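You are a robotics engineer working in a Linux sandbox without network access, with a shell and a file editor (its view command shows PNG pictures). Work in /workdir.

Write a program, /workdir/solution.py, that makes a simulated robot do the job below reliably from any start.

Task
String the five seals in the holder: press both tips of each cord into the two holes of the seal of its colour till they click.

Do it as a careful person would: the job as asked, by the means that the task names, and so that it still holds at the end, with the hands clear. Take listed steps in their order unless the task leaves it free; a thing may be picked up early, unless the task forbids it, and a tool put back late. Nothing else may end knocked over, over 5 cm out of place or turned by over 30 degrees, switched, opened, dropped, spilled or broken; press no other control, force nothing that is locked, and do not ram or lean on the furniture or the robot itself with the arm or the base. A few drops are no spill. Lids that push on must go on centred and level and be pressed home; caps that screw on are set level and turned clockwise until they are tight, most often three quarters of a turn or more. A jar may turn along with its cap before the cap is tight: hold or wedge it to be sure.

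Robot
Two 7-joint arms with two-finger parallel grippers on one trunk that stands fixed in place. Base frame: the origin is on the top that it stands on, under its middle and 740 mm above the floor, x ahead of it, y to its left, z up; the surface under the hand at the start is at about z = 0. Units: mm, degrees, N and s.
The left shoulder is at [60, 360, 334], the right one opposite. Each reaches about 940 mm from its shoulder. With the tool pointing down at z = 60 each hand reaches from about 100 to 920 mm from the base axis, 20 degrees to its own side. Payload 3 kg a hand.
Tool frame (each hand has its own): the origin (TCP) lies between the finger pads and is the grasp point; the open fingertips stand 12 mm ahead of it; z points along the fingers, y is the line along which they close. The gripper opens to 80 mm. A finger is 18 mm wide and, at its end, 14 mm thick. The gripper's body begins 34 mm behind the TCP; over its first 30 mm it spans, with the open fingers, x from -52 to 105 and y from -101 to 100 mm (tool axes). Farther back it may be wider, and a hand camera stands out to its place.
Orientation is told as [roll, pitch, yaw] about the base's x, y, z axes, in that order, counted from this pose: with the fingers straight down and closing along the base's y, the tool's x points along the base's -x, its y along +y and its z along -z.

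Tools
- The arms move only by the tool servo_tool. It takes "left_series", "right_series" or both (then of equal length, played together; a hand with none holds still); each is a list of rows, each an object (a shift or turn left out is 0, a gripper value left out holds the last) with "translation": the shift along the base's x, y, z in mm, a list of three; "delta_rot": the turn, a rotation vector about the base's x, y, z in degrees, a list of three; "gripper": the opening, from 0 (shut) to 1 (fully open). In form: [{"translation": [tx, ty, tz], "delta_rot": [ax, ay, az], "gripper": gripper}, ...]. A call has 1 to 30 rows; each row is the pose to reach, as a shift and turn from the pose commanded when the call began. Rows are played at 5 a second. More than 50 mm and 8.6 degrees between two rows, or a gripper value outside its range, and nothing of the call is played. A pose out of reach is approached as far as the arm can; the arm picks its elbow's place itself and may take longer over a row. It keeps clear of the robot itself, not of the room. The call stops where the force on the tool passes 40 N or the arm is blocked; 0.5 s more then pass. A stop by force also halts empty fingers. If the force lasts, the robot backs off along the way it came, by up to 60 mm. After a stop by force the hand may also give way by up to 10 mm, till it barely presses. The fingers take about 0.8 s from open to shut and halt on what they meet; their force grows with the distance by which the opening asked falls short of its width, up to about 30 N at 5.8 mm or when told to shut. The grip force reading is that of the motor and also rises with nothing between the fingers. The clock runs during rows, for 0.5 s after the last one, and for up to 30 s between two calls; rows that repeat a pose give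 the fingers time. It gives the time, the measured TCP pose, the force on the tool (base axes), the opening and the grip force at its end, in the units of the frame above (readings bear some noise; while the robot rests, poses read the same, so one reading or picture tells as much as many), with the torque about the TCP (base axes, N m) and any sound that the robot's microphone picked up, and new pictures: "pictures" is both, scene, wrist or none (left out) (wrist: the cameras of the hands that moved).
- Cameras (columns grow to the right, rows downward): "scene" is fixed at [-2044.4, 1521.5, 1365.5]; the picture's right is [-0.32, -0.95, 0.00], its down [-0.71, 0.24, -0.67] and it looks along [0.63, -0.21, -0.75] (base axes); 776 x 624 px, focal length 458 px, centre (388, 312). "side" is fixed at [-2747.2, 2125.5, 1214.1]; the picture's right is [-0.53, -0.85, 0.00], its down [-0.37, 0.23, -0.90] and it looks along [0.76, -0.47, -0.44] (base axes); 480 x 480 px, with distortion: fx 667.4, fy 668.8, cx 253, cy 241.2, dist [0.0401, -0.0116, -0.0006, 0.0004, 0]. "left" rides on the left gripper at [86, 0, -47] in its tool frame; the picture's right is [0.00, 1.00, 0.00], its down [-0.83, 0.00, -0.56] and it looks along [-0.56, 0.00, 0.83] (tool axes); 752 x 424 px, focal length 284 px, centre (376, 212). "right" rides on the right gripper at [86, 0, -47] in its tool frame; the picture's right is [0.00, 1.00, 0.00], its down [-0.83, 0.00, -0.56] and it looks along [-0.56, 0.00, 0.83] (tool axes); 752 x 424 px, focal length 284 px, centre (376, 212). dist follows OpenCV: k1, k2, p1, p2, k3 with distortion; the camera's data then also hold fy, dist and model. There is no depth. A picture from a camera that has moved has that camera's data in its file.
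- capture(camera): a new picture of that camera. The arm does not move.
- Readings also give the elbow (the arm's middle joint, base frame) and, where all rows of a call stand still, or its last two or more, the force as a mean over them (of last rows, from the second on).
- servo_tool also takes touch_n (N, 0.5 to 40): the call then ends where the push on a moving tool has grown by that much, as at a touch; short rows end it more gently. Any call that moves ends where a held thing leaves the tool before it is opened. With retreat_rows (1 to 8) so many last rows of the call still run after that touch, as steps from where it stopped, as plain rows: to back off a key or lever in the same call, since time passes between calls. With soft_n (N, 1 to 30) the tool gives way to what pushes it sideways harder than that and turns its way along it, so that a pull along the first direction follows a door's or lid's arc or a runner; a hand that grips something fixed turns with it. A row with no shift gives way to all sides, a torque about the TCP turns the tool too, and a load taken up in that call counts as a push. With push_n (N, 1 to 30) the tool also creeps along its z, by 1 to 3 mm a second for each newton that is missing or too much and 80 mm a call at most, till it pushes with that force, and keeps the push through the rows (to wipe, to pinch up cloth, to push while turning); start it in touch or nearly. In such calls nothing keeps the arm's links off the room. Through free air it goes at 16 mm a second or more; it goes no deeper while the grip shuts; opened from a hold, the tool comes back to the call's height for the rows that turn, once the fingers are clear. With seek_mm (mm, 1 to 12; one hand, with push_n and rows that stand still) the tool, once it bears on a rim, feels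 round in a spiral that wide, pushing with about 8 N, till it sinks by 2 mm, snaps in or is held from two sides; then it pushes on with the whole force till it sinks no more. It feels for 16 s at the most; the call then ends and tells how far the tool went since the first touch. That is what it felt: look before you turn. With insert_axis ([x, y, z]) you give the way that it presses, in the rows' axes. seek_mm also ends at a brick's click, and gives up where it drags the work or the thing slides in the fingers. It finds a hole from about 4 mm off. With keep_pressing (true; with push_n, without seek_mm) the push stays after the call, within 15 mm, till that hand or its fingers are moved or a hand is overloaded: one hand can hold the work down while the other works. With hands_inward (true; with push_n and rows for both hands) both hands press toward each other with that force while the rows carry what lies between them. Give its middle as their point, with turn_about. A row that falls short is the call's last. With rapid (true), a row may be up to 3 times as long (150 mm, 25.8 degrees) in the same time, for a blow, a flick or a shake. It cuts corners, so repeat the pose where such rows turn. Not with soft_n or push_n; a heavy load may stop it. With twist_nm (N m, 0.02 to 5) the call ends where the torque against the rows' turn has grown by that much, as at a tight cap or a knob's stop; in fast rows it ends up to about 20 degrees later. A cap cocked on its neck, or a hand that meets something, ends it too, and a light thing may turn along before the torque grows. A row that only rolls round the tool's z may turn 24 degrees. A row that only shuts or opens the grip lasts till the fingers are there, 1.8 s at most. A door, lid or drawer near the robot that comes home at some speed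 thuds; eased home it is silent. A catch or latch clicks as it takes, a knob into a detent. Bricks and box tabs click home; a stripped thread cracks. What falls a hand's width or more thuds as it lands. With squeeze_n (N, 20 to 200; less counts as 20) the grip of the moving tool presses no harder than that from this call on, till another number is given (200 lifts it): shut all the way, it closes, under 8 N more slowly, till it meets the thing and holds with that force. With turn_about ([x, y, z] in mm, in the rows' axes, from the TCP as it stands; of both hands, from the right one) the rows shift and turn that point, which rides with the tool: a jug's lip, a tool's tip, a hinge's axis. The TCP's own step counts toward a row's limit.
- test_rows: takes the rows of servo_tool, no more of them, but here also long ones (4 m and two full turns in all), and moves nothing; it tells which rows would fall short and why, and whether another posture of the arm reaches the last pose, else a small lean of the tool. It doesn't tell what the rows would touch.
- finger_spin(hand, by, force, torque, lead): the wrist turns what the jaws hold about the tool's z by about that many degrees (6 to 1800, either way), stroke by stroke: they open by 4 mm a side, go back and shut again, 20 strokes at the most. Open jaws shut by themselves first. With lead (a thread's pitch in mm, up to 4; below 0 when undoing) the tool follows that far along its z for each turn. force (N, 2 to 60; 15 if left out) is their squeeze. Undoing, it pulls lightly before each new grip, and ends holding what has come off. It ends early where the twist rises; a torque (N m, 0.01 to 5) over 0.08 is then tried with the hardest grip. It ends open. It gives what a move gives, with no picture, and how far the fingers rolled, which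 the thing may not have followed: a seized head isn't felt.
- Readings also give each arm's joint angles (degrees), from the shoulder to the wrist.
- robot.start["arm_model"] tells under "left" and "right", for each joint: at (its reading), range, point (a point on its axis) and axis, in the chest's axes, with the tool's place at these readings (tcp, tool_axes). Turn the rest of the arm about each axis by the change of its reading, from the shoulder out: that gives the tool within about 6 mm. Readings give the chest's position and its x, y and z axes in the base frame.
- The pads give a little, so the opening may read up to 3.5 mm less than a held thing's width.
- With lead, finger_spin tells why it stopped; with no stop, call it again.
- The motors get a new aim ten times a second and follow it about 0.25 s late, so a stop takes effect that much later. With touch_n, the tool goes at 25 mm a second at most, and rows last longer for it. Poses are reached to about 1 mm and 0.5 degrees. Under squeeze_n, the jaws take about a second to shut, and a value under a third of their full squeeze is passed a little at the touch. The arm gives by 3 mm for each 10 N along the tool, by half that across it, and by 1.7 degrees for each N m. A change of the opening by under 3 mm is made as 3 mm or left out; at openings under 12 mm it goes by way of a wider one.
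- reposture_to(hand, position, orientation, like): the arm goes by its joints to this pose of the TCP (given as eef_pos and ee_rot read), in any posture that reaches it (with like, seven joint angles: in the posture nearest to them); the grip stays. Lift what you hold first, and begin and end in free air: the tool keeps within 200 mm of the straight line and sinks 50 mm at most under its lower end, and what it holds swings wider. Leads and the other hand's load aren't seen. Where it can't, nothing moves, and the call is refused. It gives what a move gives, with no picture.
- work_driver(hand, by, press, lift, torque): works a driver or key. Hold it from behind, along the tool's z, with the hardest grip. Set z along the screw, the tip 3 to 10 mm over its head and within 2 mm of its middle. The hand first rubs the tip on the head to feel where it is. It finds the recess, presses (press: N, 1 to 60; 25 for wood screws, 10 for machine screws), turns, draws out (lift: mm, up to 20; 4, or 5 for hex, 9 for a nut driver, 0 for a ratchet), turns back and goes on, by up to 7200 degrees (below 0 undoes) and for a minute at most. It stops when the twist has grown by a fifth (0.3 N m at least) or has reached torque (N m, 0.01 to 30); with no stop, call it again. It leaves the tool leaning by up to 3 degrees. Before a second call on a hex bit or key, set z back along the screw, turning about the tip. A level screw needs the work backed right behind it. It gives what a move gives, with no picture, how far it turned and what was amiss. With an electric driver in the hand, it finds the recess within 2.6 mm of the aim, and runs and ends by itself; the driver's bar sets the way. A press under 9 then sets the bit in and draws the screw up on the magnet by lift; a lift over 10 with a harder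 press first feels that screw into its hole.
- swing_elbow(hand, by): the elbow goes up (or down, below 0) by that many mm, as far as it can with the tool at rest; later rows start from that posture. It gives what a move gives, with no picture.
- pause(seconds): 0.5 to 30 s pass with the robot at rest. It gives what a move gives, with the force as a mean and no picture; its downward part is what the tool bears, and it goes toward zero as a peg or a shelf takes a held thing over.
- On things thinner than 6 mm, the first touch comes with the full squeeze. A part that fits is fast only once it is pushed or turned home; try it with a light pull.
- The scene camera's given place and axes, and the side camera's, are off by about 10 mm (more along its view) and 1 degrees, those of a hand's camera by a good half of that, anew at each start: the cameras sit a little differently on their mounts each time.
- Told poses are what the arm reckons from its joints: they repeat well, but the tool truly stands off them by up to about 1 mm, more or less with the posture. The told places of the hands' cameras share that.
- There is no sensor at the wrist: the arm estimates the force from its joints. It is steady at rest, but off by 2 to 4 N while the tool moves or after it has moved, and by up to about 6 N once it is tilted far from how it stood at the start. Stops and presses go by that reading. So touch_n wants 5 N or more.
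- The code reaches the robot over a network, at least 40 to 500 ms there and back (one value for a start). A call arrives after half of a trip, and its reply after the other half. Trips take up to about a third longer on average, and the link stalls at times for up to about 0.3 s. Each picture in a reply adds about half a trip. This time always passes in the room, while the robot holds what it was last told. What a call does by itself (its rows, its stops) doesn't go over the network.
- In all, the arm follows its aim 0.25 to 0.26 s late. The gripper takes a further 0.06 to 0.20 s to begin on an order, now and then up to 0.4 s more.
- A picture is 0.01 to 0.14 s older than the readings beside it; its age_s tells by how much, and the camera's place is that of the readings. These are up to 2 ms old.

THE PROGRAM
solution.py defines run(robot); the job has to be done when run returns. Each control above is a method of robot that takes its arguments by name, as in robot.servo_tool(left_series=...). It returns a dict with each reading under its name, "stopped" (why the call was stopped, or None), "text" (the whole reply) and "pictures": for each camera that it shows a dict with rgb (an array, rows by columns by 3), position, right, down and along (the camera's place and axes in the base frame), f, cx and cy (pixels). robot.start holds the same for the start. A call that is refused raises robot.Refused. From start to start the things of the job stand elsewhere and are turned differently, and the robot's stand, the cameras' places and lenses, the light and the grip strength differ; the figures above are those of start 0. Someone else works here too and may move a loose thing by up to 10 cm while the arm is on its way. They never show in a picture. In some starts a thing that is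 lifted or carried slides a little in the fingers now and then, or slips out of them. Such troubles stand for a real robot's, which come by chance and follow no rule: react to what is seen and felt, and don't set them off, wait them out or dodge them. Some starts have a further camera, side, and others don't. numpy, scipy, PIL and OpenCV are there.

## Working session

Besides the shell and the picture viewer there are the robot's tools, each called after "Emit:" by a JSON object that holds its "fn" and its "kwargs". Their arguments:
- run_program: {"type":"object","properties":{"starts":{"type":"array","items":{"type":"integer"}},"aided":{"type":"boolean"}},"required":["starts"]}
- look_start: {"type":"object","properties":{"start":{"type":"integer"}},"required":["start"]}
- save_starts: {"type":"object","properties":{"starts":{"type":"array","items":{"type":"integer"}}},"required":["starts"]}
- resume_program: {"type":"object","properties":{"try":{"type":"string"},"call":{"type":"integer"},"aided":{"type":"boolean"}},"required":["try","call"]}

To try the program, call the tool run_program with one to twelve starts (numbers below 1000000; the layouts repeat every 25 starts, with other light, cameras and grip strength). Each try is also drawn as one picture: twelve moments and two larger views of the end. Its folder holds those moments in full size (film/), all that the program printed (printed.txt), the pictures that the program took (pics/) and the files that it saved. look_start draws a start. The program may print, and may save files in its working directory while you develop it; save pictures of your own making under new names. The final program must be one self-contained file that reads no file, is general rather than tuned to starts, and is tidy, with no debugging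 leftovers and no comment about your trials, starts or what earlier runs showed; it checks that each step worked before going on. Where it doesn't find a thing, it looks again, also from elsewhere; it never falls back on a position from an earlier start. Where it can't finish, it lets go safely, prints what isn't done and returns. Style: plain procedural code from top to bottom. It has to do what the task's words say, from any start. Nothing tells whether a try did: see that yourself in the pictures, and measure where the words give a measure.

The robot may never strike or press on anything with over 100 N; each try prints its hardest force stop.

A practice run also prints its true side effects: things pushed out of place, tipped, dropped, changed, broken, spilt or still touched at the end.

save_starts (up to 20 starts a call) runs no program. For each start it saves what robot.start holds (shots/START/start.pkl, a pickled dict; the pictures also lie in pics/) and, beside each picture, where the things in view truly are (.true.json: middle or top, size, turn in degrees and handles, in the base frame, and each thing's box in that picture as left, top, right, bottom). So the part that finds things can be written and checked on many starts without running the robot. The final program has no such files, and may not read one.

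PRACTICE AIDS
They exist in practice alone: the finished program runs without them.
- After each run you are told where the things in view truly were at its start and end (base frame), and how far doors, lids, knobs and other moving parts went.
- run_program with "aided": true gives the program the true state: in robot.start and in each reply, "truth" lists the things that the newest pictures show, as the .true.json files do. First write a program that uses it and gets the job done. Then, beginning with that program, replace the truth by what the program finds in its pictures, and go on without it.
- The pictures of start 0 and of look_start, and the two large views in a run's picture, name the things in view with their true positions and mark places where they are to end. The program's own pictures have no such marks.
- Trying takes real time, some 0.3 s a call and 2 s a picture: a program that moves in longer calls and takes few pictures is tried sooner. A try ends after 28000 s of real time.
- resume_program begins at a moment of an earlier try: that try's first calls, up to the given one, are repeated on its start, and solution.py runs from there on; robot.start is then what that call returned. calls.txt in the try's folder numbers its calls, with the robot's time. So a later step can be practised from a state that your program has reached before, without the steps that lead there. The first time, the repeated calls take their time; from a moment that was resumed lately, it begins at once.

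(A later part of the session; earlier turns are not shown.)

```bash
cd /workdir && cat src/45_tips.py src/50_survey.py
```

```text
# ---------------------------------------------------------------- the chart

def chart_points(foot, azimuth, across, up):
    """Places on the chart's board; foot and azimuth may be stacks."""
    back, side = heading(azimuth)[..., None, :], heading(azimuth + 90)[..., None, :]
    slope = np.sin(np.radians(CHART_LEAN)) * back + np.cos(np.radians(CHART_LEAN)) * UP
    return foot[..., None, :] + np.asarray(across)[:, None] * side + np.asarray(up)[:, None] * slope


def find_chart(shots, front):
    """The middle of the chart's lower edge and the way that it leans, from its bright outline, or None."""
    n, half = 14, CHART_WIDTH / 2
    rim = np.array([(a, 0, 0, 1) for a in np.linspace(8 - half, half - 8, 2 * n)]
                   + [(s * half, u, -s, 0) for s in (1, -1) for u in np.linspace(10, 130, n)])
    lights = [in_sight(shot) * (9 + np.log(np.maximum(cv2.GaussianBlur(shot.rgb.min(2), (0, 0), 1), 1))) for shot in shots]

    def contrast(guess, reach):
        total = 0
        for shot, light in zip(shots, lights):
            inside, outside = (sampled(shot, light, chart_points(guess * [1, 1, 0], guess[:, 2], *(rim[:, :2] + r * rim[:, 2:]).T))
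                               for r in (reach, -reach))
            total += np.where(np.minimum(inside, outside) > 8.9, np.clip(inside - outside, -0.3, 0.3), 0).mean(1)
        return total / len(shots)

    guess = np.mgrid[front:500:7, -300:301:8, -40:41:3].reshape(3, -1).T.astype(float)
    score = np.concatenate([contrast(part, 6) for part in np.array_split(guess, 12)])
    guess = guess[score.argmax()] + np.mgrid[-8:9:2, -10:11:2, -4:5].reshape(3, -1).T
    score = contrast(guess, 3)
    best = guess[score.argmax()]
    return (best * [1, 1, 0], best[2]) if score.max() > 0.08 else None


# ---------------------------------------------------------------- cords and tips

def inks(rgb, ground):
    """How much of each cord's colour, and of brass, the pixels hold; ground is the brightness around them."""
    light = rgb.mean(-1)
    chroma = (rgb - light[..., None]) / (3 * light[..., None] + 0.3)
    hues = np.float32([TINTS[colour] for colour in COLOURS[:4]]) - np.float32(1 / 3)
    amount = chroma @ np.float32(unit(hues)).T
    nearest = amount.argmax(-1)
    ink = {colour: np.clip(1.7 * amount[..., k] / np.linalg.norm(hues[k]) - 0.25, 0, 1) * (nearest == k)
           for k, colour in enumerate(COLOURS[:4])}
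    ink['brass'] = np.clip(amount[..., 1] / 0.09 - 0.25, 0, 1) * (nearest == 1)
    ink['white'] = np.clip((light / (ground + 0.05) - 1.15) / 0.55, 0, 1) * np.clip(2.5 - amount.max(-1) / 0.03, 0, 1)
    return ink


def ground_of(light):
    return cv2.medianBlur(np.uint8(np.clip(100 * light, 0, 255)), 31) / np.float32(100)


def hidden_by(shot, solids, mask):
    """Clears the pixels of a mask that some boxes cover."""
    signs = np.mgrid[-1:2:2, -1:2:2, -1:2:2].reshape(3, -1).T
    eye, view = camera_of(shot)
    for centre, axes, half, _ in solids:
        corners = centre + (signs * half) @ axes.T
        if ((corners - eye) @ view[:, 2]).min() > 5:
            cv2.fillConvexPoly(mask, cv2.convexHull(np.int32(np.round(pixels_of(shot, corners)))), 0)
    return mask


def ink_maps(shot, grid, screens):
    """The inks on a level grid with a step of 1 mm, leaving out what lies behind the fingers or some boxes."""
    rgb = sampled(shot, shot.rgb, grid)
    seen = sampled(shot, np.float32(hidden_by(shot, screens, in_sight(shot))), grid) > 0.99
    ground = ground_of(np.where(seen, rgb.mean(2), 1))
    return {name: np.float32(ink * seen) for name, ink in inks(rgb, ground).items()}


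def breaks_in(ink):
    """Where a line on a map of ink is broken for a short way, as by a cord that lies across it."""
    soft = cv2.GaussianBlur(ink, (0, 0), 0.7)
    lines = [np.min([np.roll(soft, np.int32(np.round(t * heading(azimuth)[:2])), (0, 1)) for t in (-10, -7, 7, 10)], 0)
             for azimuth in range(0, 180, 10)]
    return np.maximum(np.max(lines, 0) - soft, 0)


def best_match(ink, grid, colour, cell):
    """Where near a cell, and how turned, the pattern of a tip fits the inks best."""
    along, across, of_colour, of_brass = np.float32(TIP_MARKS).T
    trials = np.mgrid[-5:9, -1:2, 0:360:10].reshape(3, -1).T
    ahead, aside = heading(trials[:, 2])[:, None, :2], heading(trials[:, 2] + 90)[:, None, :2]
    spots = np.float32(cell + (trials[:, :1] + along)[..., None] * ahead + (trials[:, 1:2] + across)[..., None] * aside)
    score = (cv2.remap(ink[colour], spots[..., 1], spots[..., 0], cv2.INTER_LINEAR) @ of_colour
             + cv2.remap(ink['brass'], spots[..., 1], spots[..., 0], cv2.INTER_LINEAR) @ of_brass)
    t, s, azimuth = trials[score.argmax()]
    centre = grid[tuple(cell)] + t * heading(azimuth) + s * heading(azimuth + 90)
    return SimpleNamespace(colour=colour, centre=centre, way=heading(azimuth), score=score.max())


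def tips_on(ink, grid, colour):
    """The tips of one colour on a map of inks, the likeliest first."""
    cells, kept = peaks(cv2.GaussianBlur(ink[colour], (0, 0), 2.8), 0.5, 3)[:40], []
    for tip in sorted((best_match(ink, grid, colour, cell) for cell in cells), key=lambda tip: -tip.score):
        if tip.score > 0.7 and all(np.linalg.norm(barrel_of(tip) - barrel_of(other)) > 7 for other in kept):
            kept.append(tip)
    return kept


def thin_lines(shot):
    """For each colour, a map of the thin lines of it in a shot."""
    ink, brush = inks(shot.rgb, ground_of(shot.rgb.mean(2))), np.uint8(disc(3.2, 1) > 0)
    return {colour: cv2.GaussianBlur(cv2.morphologyEx(np.float32(ink[colour]), cv2.MORPH_TOPHAT, brush) * in_sight(shot), (0, 0), 1)
            for colour in COLOURS}


def cord_at(shots, colour, points):
    """How plainly some shots, all but one of them and three at least, show a cord at a grid of points in the room."""
    values = np.array([sampled(shot, shot.lines[colour], points) for shot in shots])
    return values.sum(0) * ((values > 0.2).sum(0) >= max(len(shots) - 1, 3))


def stretches_in(shots, colour, middle, solids):
    """The straight stretches of a cord round a place and clear of some solids, told like tips, each with the cords that crowd it."""
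    for shot in shots:
        shot.lines = thin_lines(shot)
    room = middle * [1, 1, 0] + np.mgrid[-70:70:1.5, -70:70:1.5, 1:90:1.5].reshape(3, -1, 60).T
    others = np.vstack([room[cord_at(shots, other, room) > 0] for other in COLOURS if other != colour])
    plainness = cord_at(shots, colour, room)
    cloud = room[plainness > 0][np.argsort(-plainness[plainness > 0])]
    ways = np.array([direction(azimuth, pitch) for azimuth in range(0, 180, 8) for pitch in range(-88, 89, 8)])
    pixels = np.array([pixels_of(shot, cloud) for shot in shots])
    left, explained, stretches = distance_to(solids, cloud) > 0, False, []
    while left.any():
        centre = cloud[left.argmax()]
        lines = cord_at(shots, colour, centre + ways[:, None] * np.arange(-8, 9, 2)[:, None])
        way, line = ways[lines.mean(1).argmax()], lines[lines.mean(1).argmax()]
        if line.mean() > 0.7 * line.max():
            astray = np.linalg.norm(np.cross(cloud - centre, way), axis=1) > 4 + np.linalg.norm(cloud - centre, axis=1) / 2
            stretches.append(SimpleNamespace(colour=colour, centre=centre, way=way, crowd=np.vstack([others, cloud[astray][::5]])))
        explained |= np.linalg.norm(pixels - pixels[:, [left.argmax()]], axis=2) < 7
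        left &= (np.linalg.norm(cloud - centre, axis=1) > 7) & (explained.sum(0) < 2)
    return stretches


def barrel_of(tip):
    return tip.centre - 3 * tip.way


def outline_gap(shot, pixels, centre, way, profile):
    """How far pixels lie outside the picture of a round, convex part of a tip."""
    fan = heading(np.arange(0, 360, 15.0))[:, :2]
    side = unit(np.cross(way, [0.01, 0.02, 1]))
    ring = fan @ [side, np.cross(way, side)]
    outline = pixels_of(shot, np.concatenate([centre + t * way + r * ring for t, r in profile]))
    ahead = unit(outline[-len(fan):].mean(0) - outline[:len(fan)].mean(0))
    normals = (fan @ [ahead, ahead[::-1] * [-1, 1]]).T
    return (pixels @ normals - (outline @ normals).max(0)).max(1)


def patch_round(shot, centre, way, profile):
    """The visible pixels within the picture of a round body, with their inks."""
    rows, columns = np.nonzero(in_sight(shot))
    pixels = np.stack([columns, rows], 1)
    pixels = pixels[np.abs(pixels - pixels_of(shot, centre)).max(1) < 100]
    pixels = pixels[outline_gap(shot, pixels, centre, way, profile) < 0]
    if len(pixels) < 100:
        raise Setback('the tip is out of sight')
    rgb = shot.rgb[pixels[:, 1], pixels[:, 0]]
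    return SimpleNamespace(shot=shot, pixels=pixels, ink=inks(rgb, np.percentile(rgb.mean(1), 40)))


def covered_by(patch, centre, way):
    """How far a tip's barrel and its pin would cover each pixel of a patch."""
    barrel, pin = (0.5 - 0.5 * np.tanh(outline_gap(patch.shot, patch.pixels, centre, way, profile))
                   for profile in (BARREL_PROFILE, PIN_PROFILE))
    return barrel, pin * (1 - barrel)


def mismatch(patch, colour, centre, way):
    barrel, pin = covered_by(patch, centre, way)
    if colour == 'gold':
        return barrel + 0.7 * pin - patch.ink['gold']
    return np.concatenate([barrel - patch.ink[colour], 0.7 * (pin - patch.ink['brass'])])


def direction(azimuth, pitch):
    return np.cos(np.radians(pitch)) * heading(azimuth) + np.sin(np.radians(pitch)) * UP


def fit_tip(shots, tip):
    """Refines the place and direction of a tip till its outline fits some shots."""
    x = np.append(tip.centre, [azimuth_of(tip.way), 0])
    for _ in range(2):
        patches = [patch_round(shot, x[:3], direction(*x[3:]), [(-13, 7), (-9, 9), (8, 9), (19, 5)]) for shot in shots]

        def misfit(x):
            return np.concatenate([mismatch(patch, tip.colour, x[:3], direction(*x[3:])) for patch in patches] + [x[4:] / 20])

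        x = least_squares(misfit, x, x_scale=[1, 1, 1, 5, 5], loss='soft_l1', f_scale=0.4, max_nfev=20).x
    return SimpleNamespace(colour=tip.colour, centre=x[:3], way=direction(*x[3:]))


def lowest_of(centre, way):
    """The height of the lowest point of a tip."""
    return centre[2] + min(t * way[2] - r * np.hypot(*way[:2]) for t, r in BARREL_PROFILE + PIN_PROFILE)


def slide_in(shots, held):
    """How far a held tip has slid along itself and aside, from the edges that all of some shots show round its pin."""
    step = 0.25
    t, s = np.mgrid[-4:25:step, -7:7:step]
    points = held.centre + t[..., None] * held.way + s[..., None] * np.array([0, 1, 0])
    views = [sampled(shot, shot.rgb, shot.place + points @ shot.axes.T) for shot in shots]
    slopes = np.array([np.gradient(cv2.GaussianBlur(np.log(view + 0.15), (0, 0), 1), step, axis=(0, 1)) for view in views])
    along, across = np.minimum(np.linalg.norm(slopes, axis=-1), 0.6).min(0)
    brass = np.min([inks(view, 1)['brass'] for view in views], 0)
    slides = np.mgrid[-7:7.1:step, -2:2.1:step].reshape(2, -1).T

    def mean_at(values, marks):
        cells = np.int32(np.round((slides[:, None] + [(a, k * b) for a, b in marks for k in (1, -1)] - [t[0, 0], s[0, 0]]) / step))
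        return values[cells[..., 0], cells[..., 1]].mean(1)

    pin = mean_at(brass, [(a, 0.6) for a in (6.5, 8, 9.5, 11, 12.5)])
    score = (mean_at(across, [(a, PIN_RADIUS) for a in (6.5, 8, 9.5, 11)] + [(12.5, 1.4), (13.7, 0.9), (3.5, 4), (4.5, 4)])
             + mean_at(along, [(TIP_SHOULDER, 2.6), (TIP_SHOULDER, 3.3), (TIP_END, 0)]) * 0.6
             + pin * 0.4 - np.linalg.norm(slides, axis=1) * 0.01)
    return slides[score.argmax()], pin[score.argmax()]


def standing_fits(shot, hole):
    """How well the edges in a low shot fit a tip that is home in a hole, and one that stands out of it."""
    step = 0.25
    up, aside = np.mgrid[-4:34:step, -10:10:step]
    view = sampled(shot, shot.rgb, hole + up[..., None] * UP + aside[..., None] * across_view(shot, hole))
    rise, run = np.gradient(cv2.GaussianBlur(np.log(view + 0.15), (0, 0), 1), step, axis=(0, 1))
    lift, shift, lean = np.mgrid[-0.5:8.1:0.5, -2.5:2.6:step, -0.06:0.07:0.03]
    taper = TIP_SHOULDER - TIP_TAPER
    marks = [(height, BARREL_RADIUS, 0) for height in (1.5, 2.5, 3.5, 5, 7, 9, 11, 12, 13)]
    marks += [(taper + t, BARREL_RADIUS - 0.37 * t, 20) for t in range(1, 6)] + [(-0.7, radius, 90) for radius in (2, 3.2)]
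    fit = 0
    for (height, radius, slant), side in product(marks, (1, -1)):
        out, high = heading(slant)[:2] * [side, 1]
        across, along = (np.linalg.norm(slope, axis=-1) + 0.01 for slope in (out * run + high * rise, out * rise - high * run))
        row, column = np.int32(np.round([(lift + height - up[0, 0]) / step, (shift + lean * height + side * radius - aside[0, 0]) / step]))
        fit = fit + (np.maximum(across - along, 0) / np.sqrt(across))[row, column] / (2 * len(marks))
    return fit[lift <= 1.5].max(), fit[lift >= 3].max()


def crossing(a, b, through_a, through_b):
    """Where two lines of sight come nearest each other, and how near."""
    u, v = unit(through_a - a), unit(through_b - b)
    s, t = np.linalg.lstsq(np.stack([u, -v], 1), b - a, rcond=None)[0]
    return (a + s * u + b + t * v) / 2, np.linalg.norm(a + s * u - b - t * v)


# ---------------------------------------------------------------- finding the things

def look_from(job, hand, target, azimuth, lean, distance):
    """A shot of a target from about the given side, or None where the arm cannot get there."""
    for less_lean, farther in ((0, 0), (8, 20), (16, 50)):
        place, axes = view_pose(target, azimuth, lean - less_lean, distance + farther)
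        q = best_posture(hand, place, axes, surroundings(job, hand), job.now[hand + '_opening'], joints(job, hand))
        if q is not None:
            try:
                travel(job, hand, q)
                return look(job, hand)
            except Setback as setback:
                log('view failed', setback)  #D
                continue
    return None


def shots_round(job, target):
    """Shots of a target from sides that differ well, first from where the holder does not hide it."""
    outward, sights = azimuth_of((target - job.holder) @ job.back * job.back), []
    for turn, lean in ROUND_VIEWS:
        if all(leaning(outward + turn, lean) @ CAMERA_GAZE @ sight < 0.92 for sight in sights):
            shot = look_from(job, job.hand, target, outward + turn, lean, 200)
            if shot:
                sights.append(shot.axes @ CAMERA_GAZE)
                yield shot


def park(job, hand):
    if np.linalg.norm(pose(job, hand)[0] - tool_pose(hand, PARKED)[0]) > 20:
        travel(job, hand, PARKED)


def take_turn(job, hand):
    """The arms work one at a time, as the room between them is small."""
    park(job, OTHER[hand])
    job.hand = hand


def place_holder(job):
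    """Sets the holder's line and solids from the seals found so far."""
    middles = np.array(sorted((holes.mean(0) for holes in job.holes.values()), key=lambda middle: middle[1]))
    job.along = unit((middles[-1] - middles[0]) * [1, 1, 0])
    job.back = np.cross(job.along, UP)
    job.holder = (middles[0] + middles[-1]) / 2 * [1, 1, 0]
    job.frame = np.stack([job.back, job.along, UP], 1)
    unknown = max(2 * SEAL_PITCH - np.linalg.norm(middles[-1] - middles[0]) / 2, 0)
    length = HOLDER_HALF[1] + unknown
    pockets = [middles[0] + k * SEAL_PITCH * job.along for k in range(-4, 5)]
    job.things['wall'] = end_wall_solids(job.holder[1] + unknown)
    job.things['holder'] = [box(job.holder + HOLDER_HALF[2] * UP, [HOLDER_HALF[0], length, HOLDER_HALF[2]], job.frame)]
    job.things['seals'] = [box(pocket - 12 * UP, [SEAL_HALF[0] + 1.5, SEAL_HALF[1] + 1.5, 12], job.frame)
                           for pocket in pockets if abs((pocket - job.holder) @ job.along) < length]


def calibrate(job, hand):
    """Looks at the seals from several sides to learn where they are and how this hand's camera sits."""
    take_turn(job, hand)
    set_fingers(job, hand, NARROW)
    shots, sightings, target = [], [], np.append(MAP_MIDDLE, 0)
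    for azimuth, lean, distance, beyond in CALIBRATION_VIEWS:
        shot = look_from(job, hand, target + [beyond, 0, 0], -SIDE[hand] * azimuth, lean, distance)
        seen = seals_in(shot, target, (50 if shots else 140, 380)) if shot else {}
        if len(seen) >= 2:
            shots.append(shot)
            sightings.append(seen)
            target = np.median([holes.mean(0) for holes in sightings[0].values()], 0) * [1, 0.5, 0.5]
        if len(shots) >= 4:
            holes, error = fit_mount(shots, sightings)
            log('mount', hand, job.mount[hand], np.sort(error)[[len(error) // 2, -1]], [len(s) for s in sightings])  #D
            if np.percentile(error, 80) < 1.5:
                job.holes.update(holes)
                place_holder(job)
                return shots
    raise Setback('the seals were not found')


def place_chart(job, shots):
    chart = find_chart(shots, job.holder[0] + HOLDER_HALF[0])
    log('chart', chart)  #D
    if chart:
        job.things['chart'] = chart_solids(chart[0] - 6 * heading(chart[1]), chart[1], CHART_WIDTH / 2 + 8)
        job.board = job.things['chart'][:1]


def screens(job):
    """Boxes round the bright or coloured things that could be mistaken for cords."""
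    feet = [box(shoulder(hand) * [1, 1, 0] + [-40, 0, 15], [112, 92, 15]) for hand in HANDS]
    standing = [box(job.holes[colour][k] + 10 * UP, [5, 5, 11]) for colour in job.holes for k in job.filled[colour]]
    return job.things['seals'] + job.board + feet + standing


def tips_in(job, shot, colours, grid):
    ink = ink_maps(shot, grid, screens(job))
    found = {colour: tips_on(ink, grid, colour) for colour in colours}
    for tip in sum(found.values(), []):
        tip.shot, tip.eye = shot, camera_of(shot)[0]
    return found, ink


def onto_holder(job, tip):
    """Moves a tip up along its line of sight where the holder hides the bench."""
    raised = tip.centre + (tip.eye - tip.centre) * 2 * HOLDER_HALF[2] / (tip.eye[2] - tip.centre[2])
    if distance_to(job.things['holder'], raised) < BARREL_RADIUS + 2:
        tip.centre = raised
    return tip


def check_seals(job, shot):
    """Adds the seals that were hidden so far, and notes the holes that are seen although they should be filled."""
    for colour, holes in seals_in(shot, job.holder, (40, 380)).items():
        job.holes.setdefault(colour, holes)
    spots = holes_in(shot, job.holder, (40, 380))
    job.gaping = {(colour, k) for colour, holes in job.holes.items() for k in job.filled[colour]
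                  if any(np.linalg.norm(spot - holes[k]) < 4.5 for spot in spots)}


def survey(job, colours):
    """Maps the cords and their loose tips from above, and from more sides while a tip of some colours is missing."""
    job.tips = {colour: [] for colour in COLOURS}
    for number, (ahead, aside, azimuth, lean, distance) in enumerate(SURVEY_VIEWS):
        target = np.array([job.holder[0] + ahead, aside, 0])
        shot = look_from(job, job.hand, target, -SIDE[job.hand] * azimuth, lean, distance)
        if shot is None:
            continue
        if number == 0:
            check_seals(job, shot)
        found, ink = tips_in(job, shot, COLOURS, job.grid)
        if number == 0 or job.ink is None:
            job.ink, job.breaks = ink, {colour: breaks_in(ink[colour]) for colour in COLOURS}
        if number == 0: log('open', ' '.join(''.join('oX.-'[(k in job.filled[c]) + 2 * (not any(np.linalg.norm(p - job.holes[c][k]) < 4 for p in holes_in(shot, job.holes[c][k], (10, 10))))] for k in (0, 1)) for c in job.holes))  #D
        for colour, tips in job.tips.items():
            for tip in found[colour]:
                is_new = all(np.linalg.norm(tip.centre - known.centre) > 7 + 12 * number for known in tips)
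                if tip.score > 1.15 and is_new and len(tips) + len(job.filled[colour]) < 2:
                    tips.append(onto_holder(job, tip))
        if all(len(job.tips[colour]) + len(job.filled[colour]) == 2 for colour in colours):
            break
    log('survey', number, ' '.join(c[:2] + ''.join('(%d,%d,%d)' % (*t.centre[:2], azimuth_of(t.way)) for t in job.tips[c]) for c in colours))  #D


def can_rest_at(job, place):
    return -4 < place[2] < (70 if abs((place - job.holder) @ job.back) < 45 else 15)


def settled(tip, eye):
    """Levels a measured tip that is nearly level, and moves one that nearly lies on the bench there along the line of sight."""
    if -0.11 < tip.way[2] < 0.2:
        tip.way = unit(tip.way * [1, 1, 0])
    above_bench, sight = lowest_of(tip.centre, tip.way), tip.centre - eye
    if above_bench < 5:
        tip.centre = tip.centre - sight * above_bench / sight[2]
    return tip


def locate_tip(job, shots, tip):
    """Measures a tip in the first two of some shots that agree on it; None if there are no such."""
    grid, earlier = level_grid(tip.centre, (70, 70), tip.centre[2], 1), []
    for shot in shots:
        seen, pairs = tips_in(job, shot, [tip.colour], grid)[0][tip.colour], []
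        for a, b in product(earlier, seen):
            centre, miss = crossing(a.eye, b.eye, a.centre, b.centre)
            astray = np.linalg.norm(np.cross(centre - tip.centre, unit(tip.centre - tip.eye)))
            agree = miss < 5 and a.way @ b.way > 0.3 and a.score + b.score > 2 and unit(a.eye - centre) @ unit(b.eye - centre) < 0.99
            if agree and astray < 20 and can_rest_at(job, centre):
                pairs.append(SimpleNamespace(colour=tip.colour, centre=centre, way=unit(a.way + b.way),
                                             shots=[a.shot, b.shot], eye=(a.eye + b.eye) / 2))
        if pairs:
            pair = min(pairs, key=lambda pair: np.linalg.norm(pair.centre - tip.centre))
            found = fit_tip(pair.shots, pair)
            log('fit', found.centre, round(azimuth_of(found.way)), round(np.degrees(np.arcsin(found.way[2]))), truth(job, found))  #D
            if can_rest_at(job, found.centre):
                return settled(found, pair.eye)
        earlier += seen
    return None


def handles_on_cord(job, colour):
    """Looks round for stretches to take a cord by: low ones, near a loose tip if one is seen, and facing it."""
    tips = job.tips[colour]
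    tip = tips[job.dice.integers(len(tips))] if tips else None
    densest = cv2.GaussianBlur(job.ink[colour], (0, 0), 20).argmax()
    target = tip.centre if tip else job.grid.reshape(-1, 3)[densest]
    shots = list(islice(shots_round(job, np.append(target[:2], 15)), 5))
    if len(shots) < 3:
        raise Setback(f'there is no room to look at the {colour} cord')
    tip = tip and (locate_tip(job, shots, tip) or tip)
    body = [rod(tip.centre + TIP_TAIL * tip.way, tip.centre + TIP_SHOULDER * tip.way, 14)] if tip else []
    stretches = stretches_in(shots, colour, target, screens(job) + body)
    for stretch in stretches:
        toward = tip.centre + TIP_TAIL * tip.way - stretch.centre if tip else -15 * (job.back + UP)
        stretch.way *= np.copysign(1, stretch.way @ toward)
        stretch.cost = np.linalg.norm(toward) / 10 + stretch.centre[2] / 20
    log('stretches', len(shots), [(s.centre.round().tolist(), round(s.cost, 1)) for s in sorted(stretches, key=lambda s: s.cost)[:8]])  #D
    return [stretch for stretch in stretches if stretch.cost < 8 and (stretch.centre[2] < 55 or stretch.cost < 6)]


def check_held(job, *choices):
    """Finds the pin of the held tip in one of some sets of shots, and follows it where it has slid in the fingers."""
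    held = job.held
    (along, aside), brass = max((slide_in(shots, held) for shots in choices), key=lambda found: found[1])
    held.centre = held.centre + along * held.way + [0, aside, 0]
    log('held', along, aside, 'brass %.2f' % brass, truth(job, SimpleNamespace(colour=held.colour, centre=choices[-1][-1].place + choices[-1][-1].axes @ held.centre)))  #D
    if brass < 0.6:
        raise Setback(f'the {held.colour} tip sits badly in the fingers')


def seal_shift(job, shot, colour):
    """How far aside a seal, which has play in its pocket, stands in a level shot, by the edges of its two ends."""
    step, middle = 0.2, job.holes[colour].mean(0)
    across, level = across_view(shot, middle), job.frame[:, :2]
    end = level @ (np.sign(across @ level) * (SEAL_HALF - SEAL_ROUNDING)) + SEAL_ROUNDING * across
    shifts = np.arange(-3.4, 3.5, step)
    score = -0.07 * shifts ** 2 - (np.abs(shifts) > 2.5)
    for side in (1, -1):
        points = middle + side * end - np.outer(np.arange(3, 20), UP) + shifts[:, None, None] * across
        view = cv2.GaussianBlur(np.log(sampled(shot, shot.rgb, points) + 0.15), (0, 0), 1.5)
        score += np.sqrt(np.linalg.norm(np.gradient(view, step, axis=0), axis=-1)).mean(1)
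    log('holes', middle, '%.1f' % shifts[score.argmax()], truth(job, colour))  #D
    return shifts[score.argmax()] * across


def low_views(job, colour):
    """The ways to look at a seal from a little above its top, the best first."""
    middle, plans = job.holes[colour].mean(0), []
    for distance, lean, hand in product((145, 125), (-62, -48), HANDS):
        for behind, swing in product((1, -1), (-42, -22, 0, 22, 42)):
            azimuth = azimuth_of(behind * job.back) + swing
            axes = leaning(azimuth, lean)
            place = middle + distance * direction(azimuth, 10) - axes @ CAMERA_PLACE
            plan = reach(job, hand, place, axes, NARROW, PICK_LIFT, 8)
            if plan:
                plan.merit += distance / 3 - lean / 3 + 12 * (hand == job.hand) + job.dice.uniform(0, 6)
                plans.append(plan)
    return sorted(plans, key=lambda plan: -plan.merit)


def low_shots(job, plan):
    """Shots from a plan's place and from beside it, so that a cord does not hide the same thing in both."""
    take_turn(job, plan.hand)
    set_fingers(job, plan.hand, 0)
    travel(job, plan.hand, plan.hover)
    glide_freely(job, plan.hand, plan.place, plan.axes)
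    shots = [look(job, plan.hand)]
    beside = (plan.place + aside * plan.axes[:, 1] for aside in (25, -25))
    for place in islice((place for place in beside if can_glide(job, plan.hand, place, plan.axes)), 1):
        glide(job, plan.hand, place)
        shots.append(look(job, plan.hand))
    glide(job, plan.hand, plan.place + plan.lift)
    return shots


def side_fits(job, colour):
    """For each filled hole of a seal, how well a tip that is home fits, and one that is not; in doubt, from more sides."""
    shots, sides, fits = [], [], {}
    for plan in low_views(job, colour):
        if len(sides) < 3 and all(plan.axes[:, 1] @ side < 0.97 for side in sides):
            sides.append(plan.axes[:, 1])
            with suppress(Setback):
                shots += low_shots(job, plan)
                fits = {k: np.mean([standing_fits(shot, job.holes[colour][k]) for shot in shots], 0) for k in job.filled[colour]}
                log('gaps', colour, plan.hand, round(azimuth_of(plan.axes[:, 0])), round(plan.place[2]), len(shots), [(fit.round(2).tolist(), truth(job, SimpleNamespace(colour=colour, centre=job.holes[colour][k] + 5.5 * UP))[5:-18]) for k, fit in fits.items()])  #D
                if all(max(home, out) > TIP_FIT and abs(out - home - PROUD_LEAD) > 0.08 for home, out in fits.values()):
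                    break
    return fits
```

```bash
cd /workdir && cat src/60_plan.py
```

```text
# ---------------------------------------------------------------- planning a step

def open_colours(job):
    return [colour for colour in COLOURS if colour in job.holes and len(job.filled[colour]) < 2 and job.setbacks[colour] < MOST_SETBACKS]


def finger_points(place, axes, opening):
    outline = [(0, 12), (7, 12), (14, 12), (0, 4), (7, 4), (15, 4), (0, -5), (8, -5), (16, -5), (10, -14), (26, -16)]
    points = [(x, side * (opening / 2 + y), z) for x in (-9, -4.5, 0, 4.5, 9) for side in (1, -1) for y, z in outline]
    return place + np.array(points) @ axes.T


def fingers_fit(job, place, axes, opening):
    return distance_to(job_solids(job) + mast_solids(), finger_points(place, axes, opening)).min() > 1.5


def ink_under(job, middle, azimuth, along, across, weights):
    """The area of cord in a rectangle of the bench, with a weight for each colour."""
    points = middle + along[:, None, None] * heading(azimuth) + across[None, :, None] * heading(azimuth + 90)
    cells = np.float32(points - job.grid[0, 0])
    return sum(weight * cv2.remap(job.ink[colour], cells[..., 1], cells[..., 0], cv2.INTER_LINEAR).sum()
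               for colour, weight in weights.items())


def grip_pose(tip, grip):
    """The tool pose that puts the fingers' lowest edge under the point of a tip, or of a bare cord, that a grip is at."""
    axes = leaning(azimuth_of(tip.way) + grip.flip + grip.skew, grip.lean)
    edge = tip.centre + grip.at * tip.way - (BARREL_RADIUS + 1.5) * UP
    if edge[2] < (0.4 if grip is PRESS_GRIP else 10):
        edge[2] = 0.4
    elif grip.bare:
        edge[2] = max(edge[2] - 3, (edge[2] > 23) * (2 * HOLDER_HALF[2] + 1.6))
    elif edge[2] > 20:
        edge[2] = max(edge[2], lowest_of(tip.centre, tip.way) + 2)
    return edge - axes @ [-9 * np.sign(grip.lean), 0, 12], axes


def in_hand(tip, place, axes):
    """A tip's place and direction in the tool's axes, once the fingers have shut on it."""
    return SimpleNamespace(colour=tip.colour, centre=(tip.centre - place) @ axes * [1, 0, 1], way=unit(tip.way @ axes * [1, 0, 1]))


def grip_clutter(job, tip, grip):
    """How much the cords and tips that lie near a tip are in the way of a grip."""
    place, axes = grip_pose(tip, grip)
    if grip.bare:
        swept = box(place - 8 * axes[:, 2], [13, grip.opening / 2 + 10, 22], axes)
        return tip.cost + (distance_to([swept], tip.crowd) < 0).sum() / 6
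    beside = np.arange(7 + abs(grip.skew) / 5, grip.opening / 2 + 15)
    along = np.arange(-5.0, 6) if grip.lean > 30 else np.arange(-9.0, 10)
    middle, azimuth = tip.centre + grip.at * tip.way, azimuth_of(tip.way) + grip.skew
    pinched = {**dict.fromkeys(COLOURS, 0.6), **dict.fromkeys(fast_colours(job, tip.colour), 5), tip.colour: 0}
    cords = (ink_under(job, middle, azimuth, along, np.append(beside, -beside), dict.fromkeys(COLOURS, 1))
             + ink_under(job, middle, azimuth, along[along < 5], np.arange(1 - beside[0], beside[0]), pinched))
    others = [rod(other.centre - 10 * other.way, other.centre + 11 * other.way, BARREL_RADIUS)
              for tips in job.tips.values() for other in tips
              if other.colour != tip.colour or np.linalg.norm(other.centre - tip.centre) > 7]
    return cords / len(along) + 12 * (distance_to(others, finger_points(place, axes, grip.opening)).min() < 1)


def under_loops(job, colours, place):
    return any(np.linalg.norm((place - job.holes[colour].mean(0))[:2]) < LOOP_REACH for colour in colours)


def ways_off(job, colour, place):
    """The ways between a grip and where the hand hovers, the better one first.

    Fingers that came down on the loop of another seal would trap it, so there they come in low from the front."""
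    out = next(out for out in range(0, 300, 10) if not under_loops(job, fast_colours(job, colour), place - out * job.back))
    before_holder = (job.holder - place) @ job.back > HOLDER_HALF[0]
    return [PICK_LIFT - out * job.back, PICK_LIFT] if out and before_holder else [PICK_LIFT]


def plan_grip(job, hand, tip, grip, least_gap=4.0):
    place, axes = grip_pose(tip, grip)
    if not fingers_fit(job, place, axes, grip.opening):
        return None
    for rank, lift in enumerate(ways_off(job, tip.colour, place)):
        plan = reach(job, hand, place, axes, grip.opening, lift, least_gap)
        if plan:
            plan.tip, plan.grip, plan.merit = tip, grip, plan.merit - 40 * rank
            return plan
    return None


def press_options(job, hand, held, hole):
    """The ways to press a held tip into a hole, from behind the holder or from before it.

    The camera is on the side of the hole that is filled last, so that the fingers stay clear of the first tip."""
    holes = job.holes[held.colour]
    camera_side = 1 if bool(job.filled[held.colour]) == (hole == 1) else -1
    beside = holes.mean(0) + camera_side * SEAL_PITCH * job.along
    crowded = any(job.filled[colour] and np.linalg.norm(pair.mean(0) - beside) < 30 for colour, pair in job.holes.items())
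    lean = -np.degrees(np.arctan2(held.way[0], held.way[2]))
    for behind in (1, -1):
        for swing in (40, 48, 56, 33, 63):
            axes = leaning(azimuth_of(behind * job.back) + behind * camera_side * swing, lean)
            place = holes[hole] - axes @ (held.centre + TIP_END * held.way) - PIN_DEPTH * UP
            plan = reach(job, hand, place, axes, NARROW, PRESS_LIFT)
            if plan:
                plan.merit += 2 * behind - abs(swing - 44) / 4 - crowded * swing / 5 - abs(plan.hover[4] - 50) / 30
                plan.hole = hole
                yield plan


def leaves_room(job, held, hole):
    """Whether the other hole of a seal can still be reached once this one is filled."""
    job.filled[held.colour].append(hole)
    reachable = any(next(press_options(job, hand, held, 1 - hole), None) for hand in HANDS)
    job.filled[held.colour].pop()
    return reachable


def plan_press(job, hand, held):
    filled = job.filled[held.colour]
    holes = [1 - filled[0]] if filled else [hole for hole in (0, 1) if leaves_room(job, held, hole)]
    return max((plan for hole in holes for plan in press_options(job, hand, held, hole)), key=lambda plan: plan.merit, default=None)


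def pressing_hands(job, colour):
    """The hands that can press the next tip of a colour home, the better one first."""
    tip = SimpleNamespace(colour=colour, centre=BARREL_RADIUS * UP, way=heading(0))
    held = in_hand(tip, *grip_pose(tip, PRESS_GRIP))
    plans = [plan for plan in (plan_press(job, hand, held) for hand in HANDS) if plan]
    return [plan.hand for plan in sorted(plans, key=lambda plan: -plan.merit - 8 * (plan.hand == job.hand))]


def misses_at(job, tip, grip):
    """How often a tip could not be taken where it lies; tries with a like grip count double."""
    return sum(1 + (tried.flip == grip.flip and abs(tried.lean - grip.lean) + abs(tried.skew - grip.skew) < 30)
               for place, tried in job.missed if np.linalg.norm(tip.centre - place) < 9)


def plan_stringing(job, tip, hands, most_clutter):
    """A grip from which a tip can go straight into its seal, or None."""
    if abs(tip.way[2]) > 0.4 or grip_clutter(job, tip, PRESS_GRIP) + misses_at(job, tip, PRESS_GRIP) > most_clutter:
        return None
    return next((plan for plan in (plan_grip(job, hand, tip, PRESS_GRIP) for hand in hands) if plan), None)


def span_to_seal(job, tip):
    return np.linalg.norm((tip.centre + TIP_TAIL * tip.way - job.holes[tip.colour].mean(0))[:2])


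def resting_spots(job, colour, hands, mate):
    """Free places before a seal where a tip of its colour can lie to be taken for pressing, the best first."""
    weights = {other: 0.4 if other == colour else 1 for other in COLOURS}
    seal = job.holes[colour].mean(0) * [1, 1, 0]
    spots = []
    for ahead, aside, turn in np.mgrid[-165:-124:13, -110:111:10, -50:51:25].reshape(3, -1).T:
        azimuth = azimuth_of(-job.back) + turn
        spot = SimpleNamespace(colour=colour, centre=seal + job.frame @ [ahead, aside, BARREL_RADIUS], way=heading(azimuth))
        apart = np.linalg.norm(spot.centre - mate.centre) if mate else 60
        if span_to_seal(job, spot) < SLACK_SPAN - 10 and 40 < apart < 130:
            cords = ink_under(job, spot.centre, azimuth, np.arange(-20.0, 17), np.arange(-25.0, 26), weights)
            tried = sum(np.linalg.norm(spot.centre - earlier) < 25 for earlier in job.laid[colour])
            cramped = max(200 - min(np.linalg.norm((spot.centre - shoulder(hand))[:2]) for hand in HANDS), 0)
            spot.cost = (cords / 12 + abs(ahead + 145) / 25 + abs(aside) / 80 + abs(turn) / 40 + max(apart - 60, 0) / 30
                         + 2 * tried + cramped / 15 + under_loops(job, fast_colours(job, colour), spot.centre - 42 * spot.way))
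            spots.append(spot)
    for spot in sorted(spots, key=lambda spot: spot.cost):
        turned_spots = [SimpleNamespace(colour=colour, centre=spot.centre, way=rot([0, 0, a]) @ spot.way) for a in (-10, 10)]
        if any(all(plan_grip(job, hand, tip, PRESS_GRIP, 6) for tip in turned_spots) for hand in hands):
            yield spot


def plan_laying(job, hand, held, grip, spots):
    """How best to lay a held tip on one of some spots, askew if need be, or None.

    The tip comes in pin first, so that the cord trails behind it."""
    best = None
    for askew, spot in [*product([0], spots), *product((45, -45, 90, -90, 140, -140), spots[::7])]:
        cost = spot.cost - spots[0].cost + 20 * bool(askew) + abs(askew) / 20
        if best and cost >= best.cost:
            break
        axes = leaning(azimuth_of(spot.way) + grip.flip + askew, grip.lean)
        place = spot.centre - axes @ held.centre
        lowest = min(finger_points(place, axes, NARROW)[:, 2].min() - 0.6, lowest_of(spot.centre, axes @ held.way))
        place[2] += spot.centre[2] - BARREL_RADIUS - lowest
        plan = reach(job, hand, place, axes, NARROW, PICK_LIFT - 35 * spot.way) or reach(job, hand, place, axes, NARROW, PICK_LIFT)
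        if plan:
            plan.spot, plan.cost = spot, cost + max(20 - plan.merit, 0) / 3
            if not best or plan.cost < best.cost:
                best = plan
    return best


def plan_moving(job, tips, grips, spots, hands):
    """The best of some grips to carry one of some tips to one of some spots, or None."""
    options = [(grip_clutter(job, tip, grip) + abs(grip.skew) / 8 + abs(grip.lean) / 30 + 3 * (hand != job.hand)
                + 4 * misses_at(job, tip, grip) + job.dice.uniform(0, 1 + 2 * job.setbacks[tip.colour]), hand, tip, grip)
               for tip in tips for grip in grips for hand in hands]
    best = None
    for cost, hand, tip, grip in sorted(options, key=lambda option: option[0]):
        if best and cost > best.cost:
            break
        plan = plan_grip(job, hand, tip, grip)
        if plan:
            laying = plan_laying(job, hand, in_hand(tip, plan.place, plan.axes), grip, spots)
            if laying:
                plan.cost = cost + laying.cost + max(35 - plan.merit, 0) / 5 + np.abs(laying.hover - plan.hover).max() / 100
                if not best or plan.cost < best.cost:
                    best = plan
    return best


def lies_over_holder(job, colour):
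    """Whether a cord reaches over the holder, other than to its own seal."""
    behind = any((tip.centre - job.holder) @ job.back > -HOLDER_HALF[0] for tip in job.tips[colour])
    over = ink_under(job, job.holder, azimuth_of(job.back), np.arange(-18.0, 40), np.arange(-195.0, 195), {colour: 1})
    return behind or (not job.filled[colour] and over > 80)


def crossings(job, colour):
    """For each other loose cord, how plainly it is seen to pass over a cord, and under it."""
    return [((job.ink[other] * job.breaks[colour]).sum(), (job.ink[colour] * job.breaks[other]).sum())
            for other in open_colours(job) if other != colour]


def nearer_seal(job, spot):
    """A spot for a stretch of a cord whose one end is fast: less of the cord lies between there and the seal."""
    toward = unit((job.holes[spot.colour].mean(0) - spot.centre) * [1, 1, 0])
    return SimpleNamespace(colour=spot.colour, centre=spot.centre + 40 * toward + 30 * UP, way=-toward, cost=spot.cost)


def plan_step(job, colour):
    """What to do next with a cord: press a tip home, lay one where that can be done, or else draw the cord there."""
    hands = pressing_hands(job, colour)
    tips = sorted(job.tips[colour], key=lambda tip: -span_to_seal(job, tip))
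    moves = len(job.laid[colour])
    missing = 2 - len(tips) - len(job.filled[colour])
    direct = [plan for plan in (plan_stringing(job, tip, hands, 1 + 0.7 * max(moves - 2, 0)) for tip in tips) if plan]
    ready = [plan.tip for plan in direct if span_to_seal(job, plan.tip) < SLACK_SPAN]
    for plan in direct:
        if any(tip is not plan.tip for tip in ready) or job.filled[colour] or moves + job.pulls[colour] >= 5:
            return SimpleNamespace(colour=colour, pick=plan, spots=None, trouble=0, cost=15 * missing)
    ways = [(0, mate, [tip for tip in tips if tip is not mate]) for mate in ready[:len(tips) - 1]]
    ways += [(6 * len(ways), None, tips), (16 + 4 * job.pulls[colour], None, None)]
    draped, best = lies_over_holder(job, colour), None
    tangled = any(over + (-under if moves else under) > PLAIN_CROSSING for over, under in crossings(job, colour))
    for penalty, mate, handles in ways:
        if best and best.trouble < penalty + 2:
            break
        spots = list(islice(resting_spots(job, colour, hands, mate), 14))
        plan = plan_moving(job, handles or [], CARRY_GRIPS, spots, HANDS)
        trouble = penalty + (plan.cost if plan else 0)
        if (plan or (spots and handles is None)) and (not best or trouble < best.trouble):
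            whole = not mate and (not plan or ready or missing or tangled or np.linalg.norm(spots[0].centre - plan.tip.centre) > 120)
            aloft = bool(whole or draped) * (CORD_LENGTH + (120 if draped or tangled else 35))
            best = SimpleNamespace(colour=colour, pick=plan, spots=spots, aloft=aloft, draped=draped, trouble=trouble,
                                   cost=trouble + spots[0].cost + spots[-1].cost + 15 * missing - 50 * draped)
    return best
```

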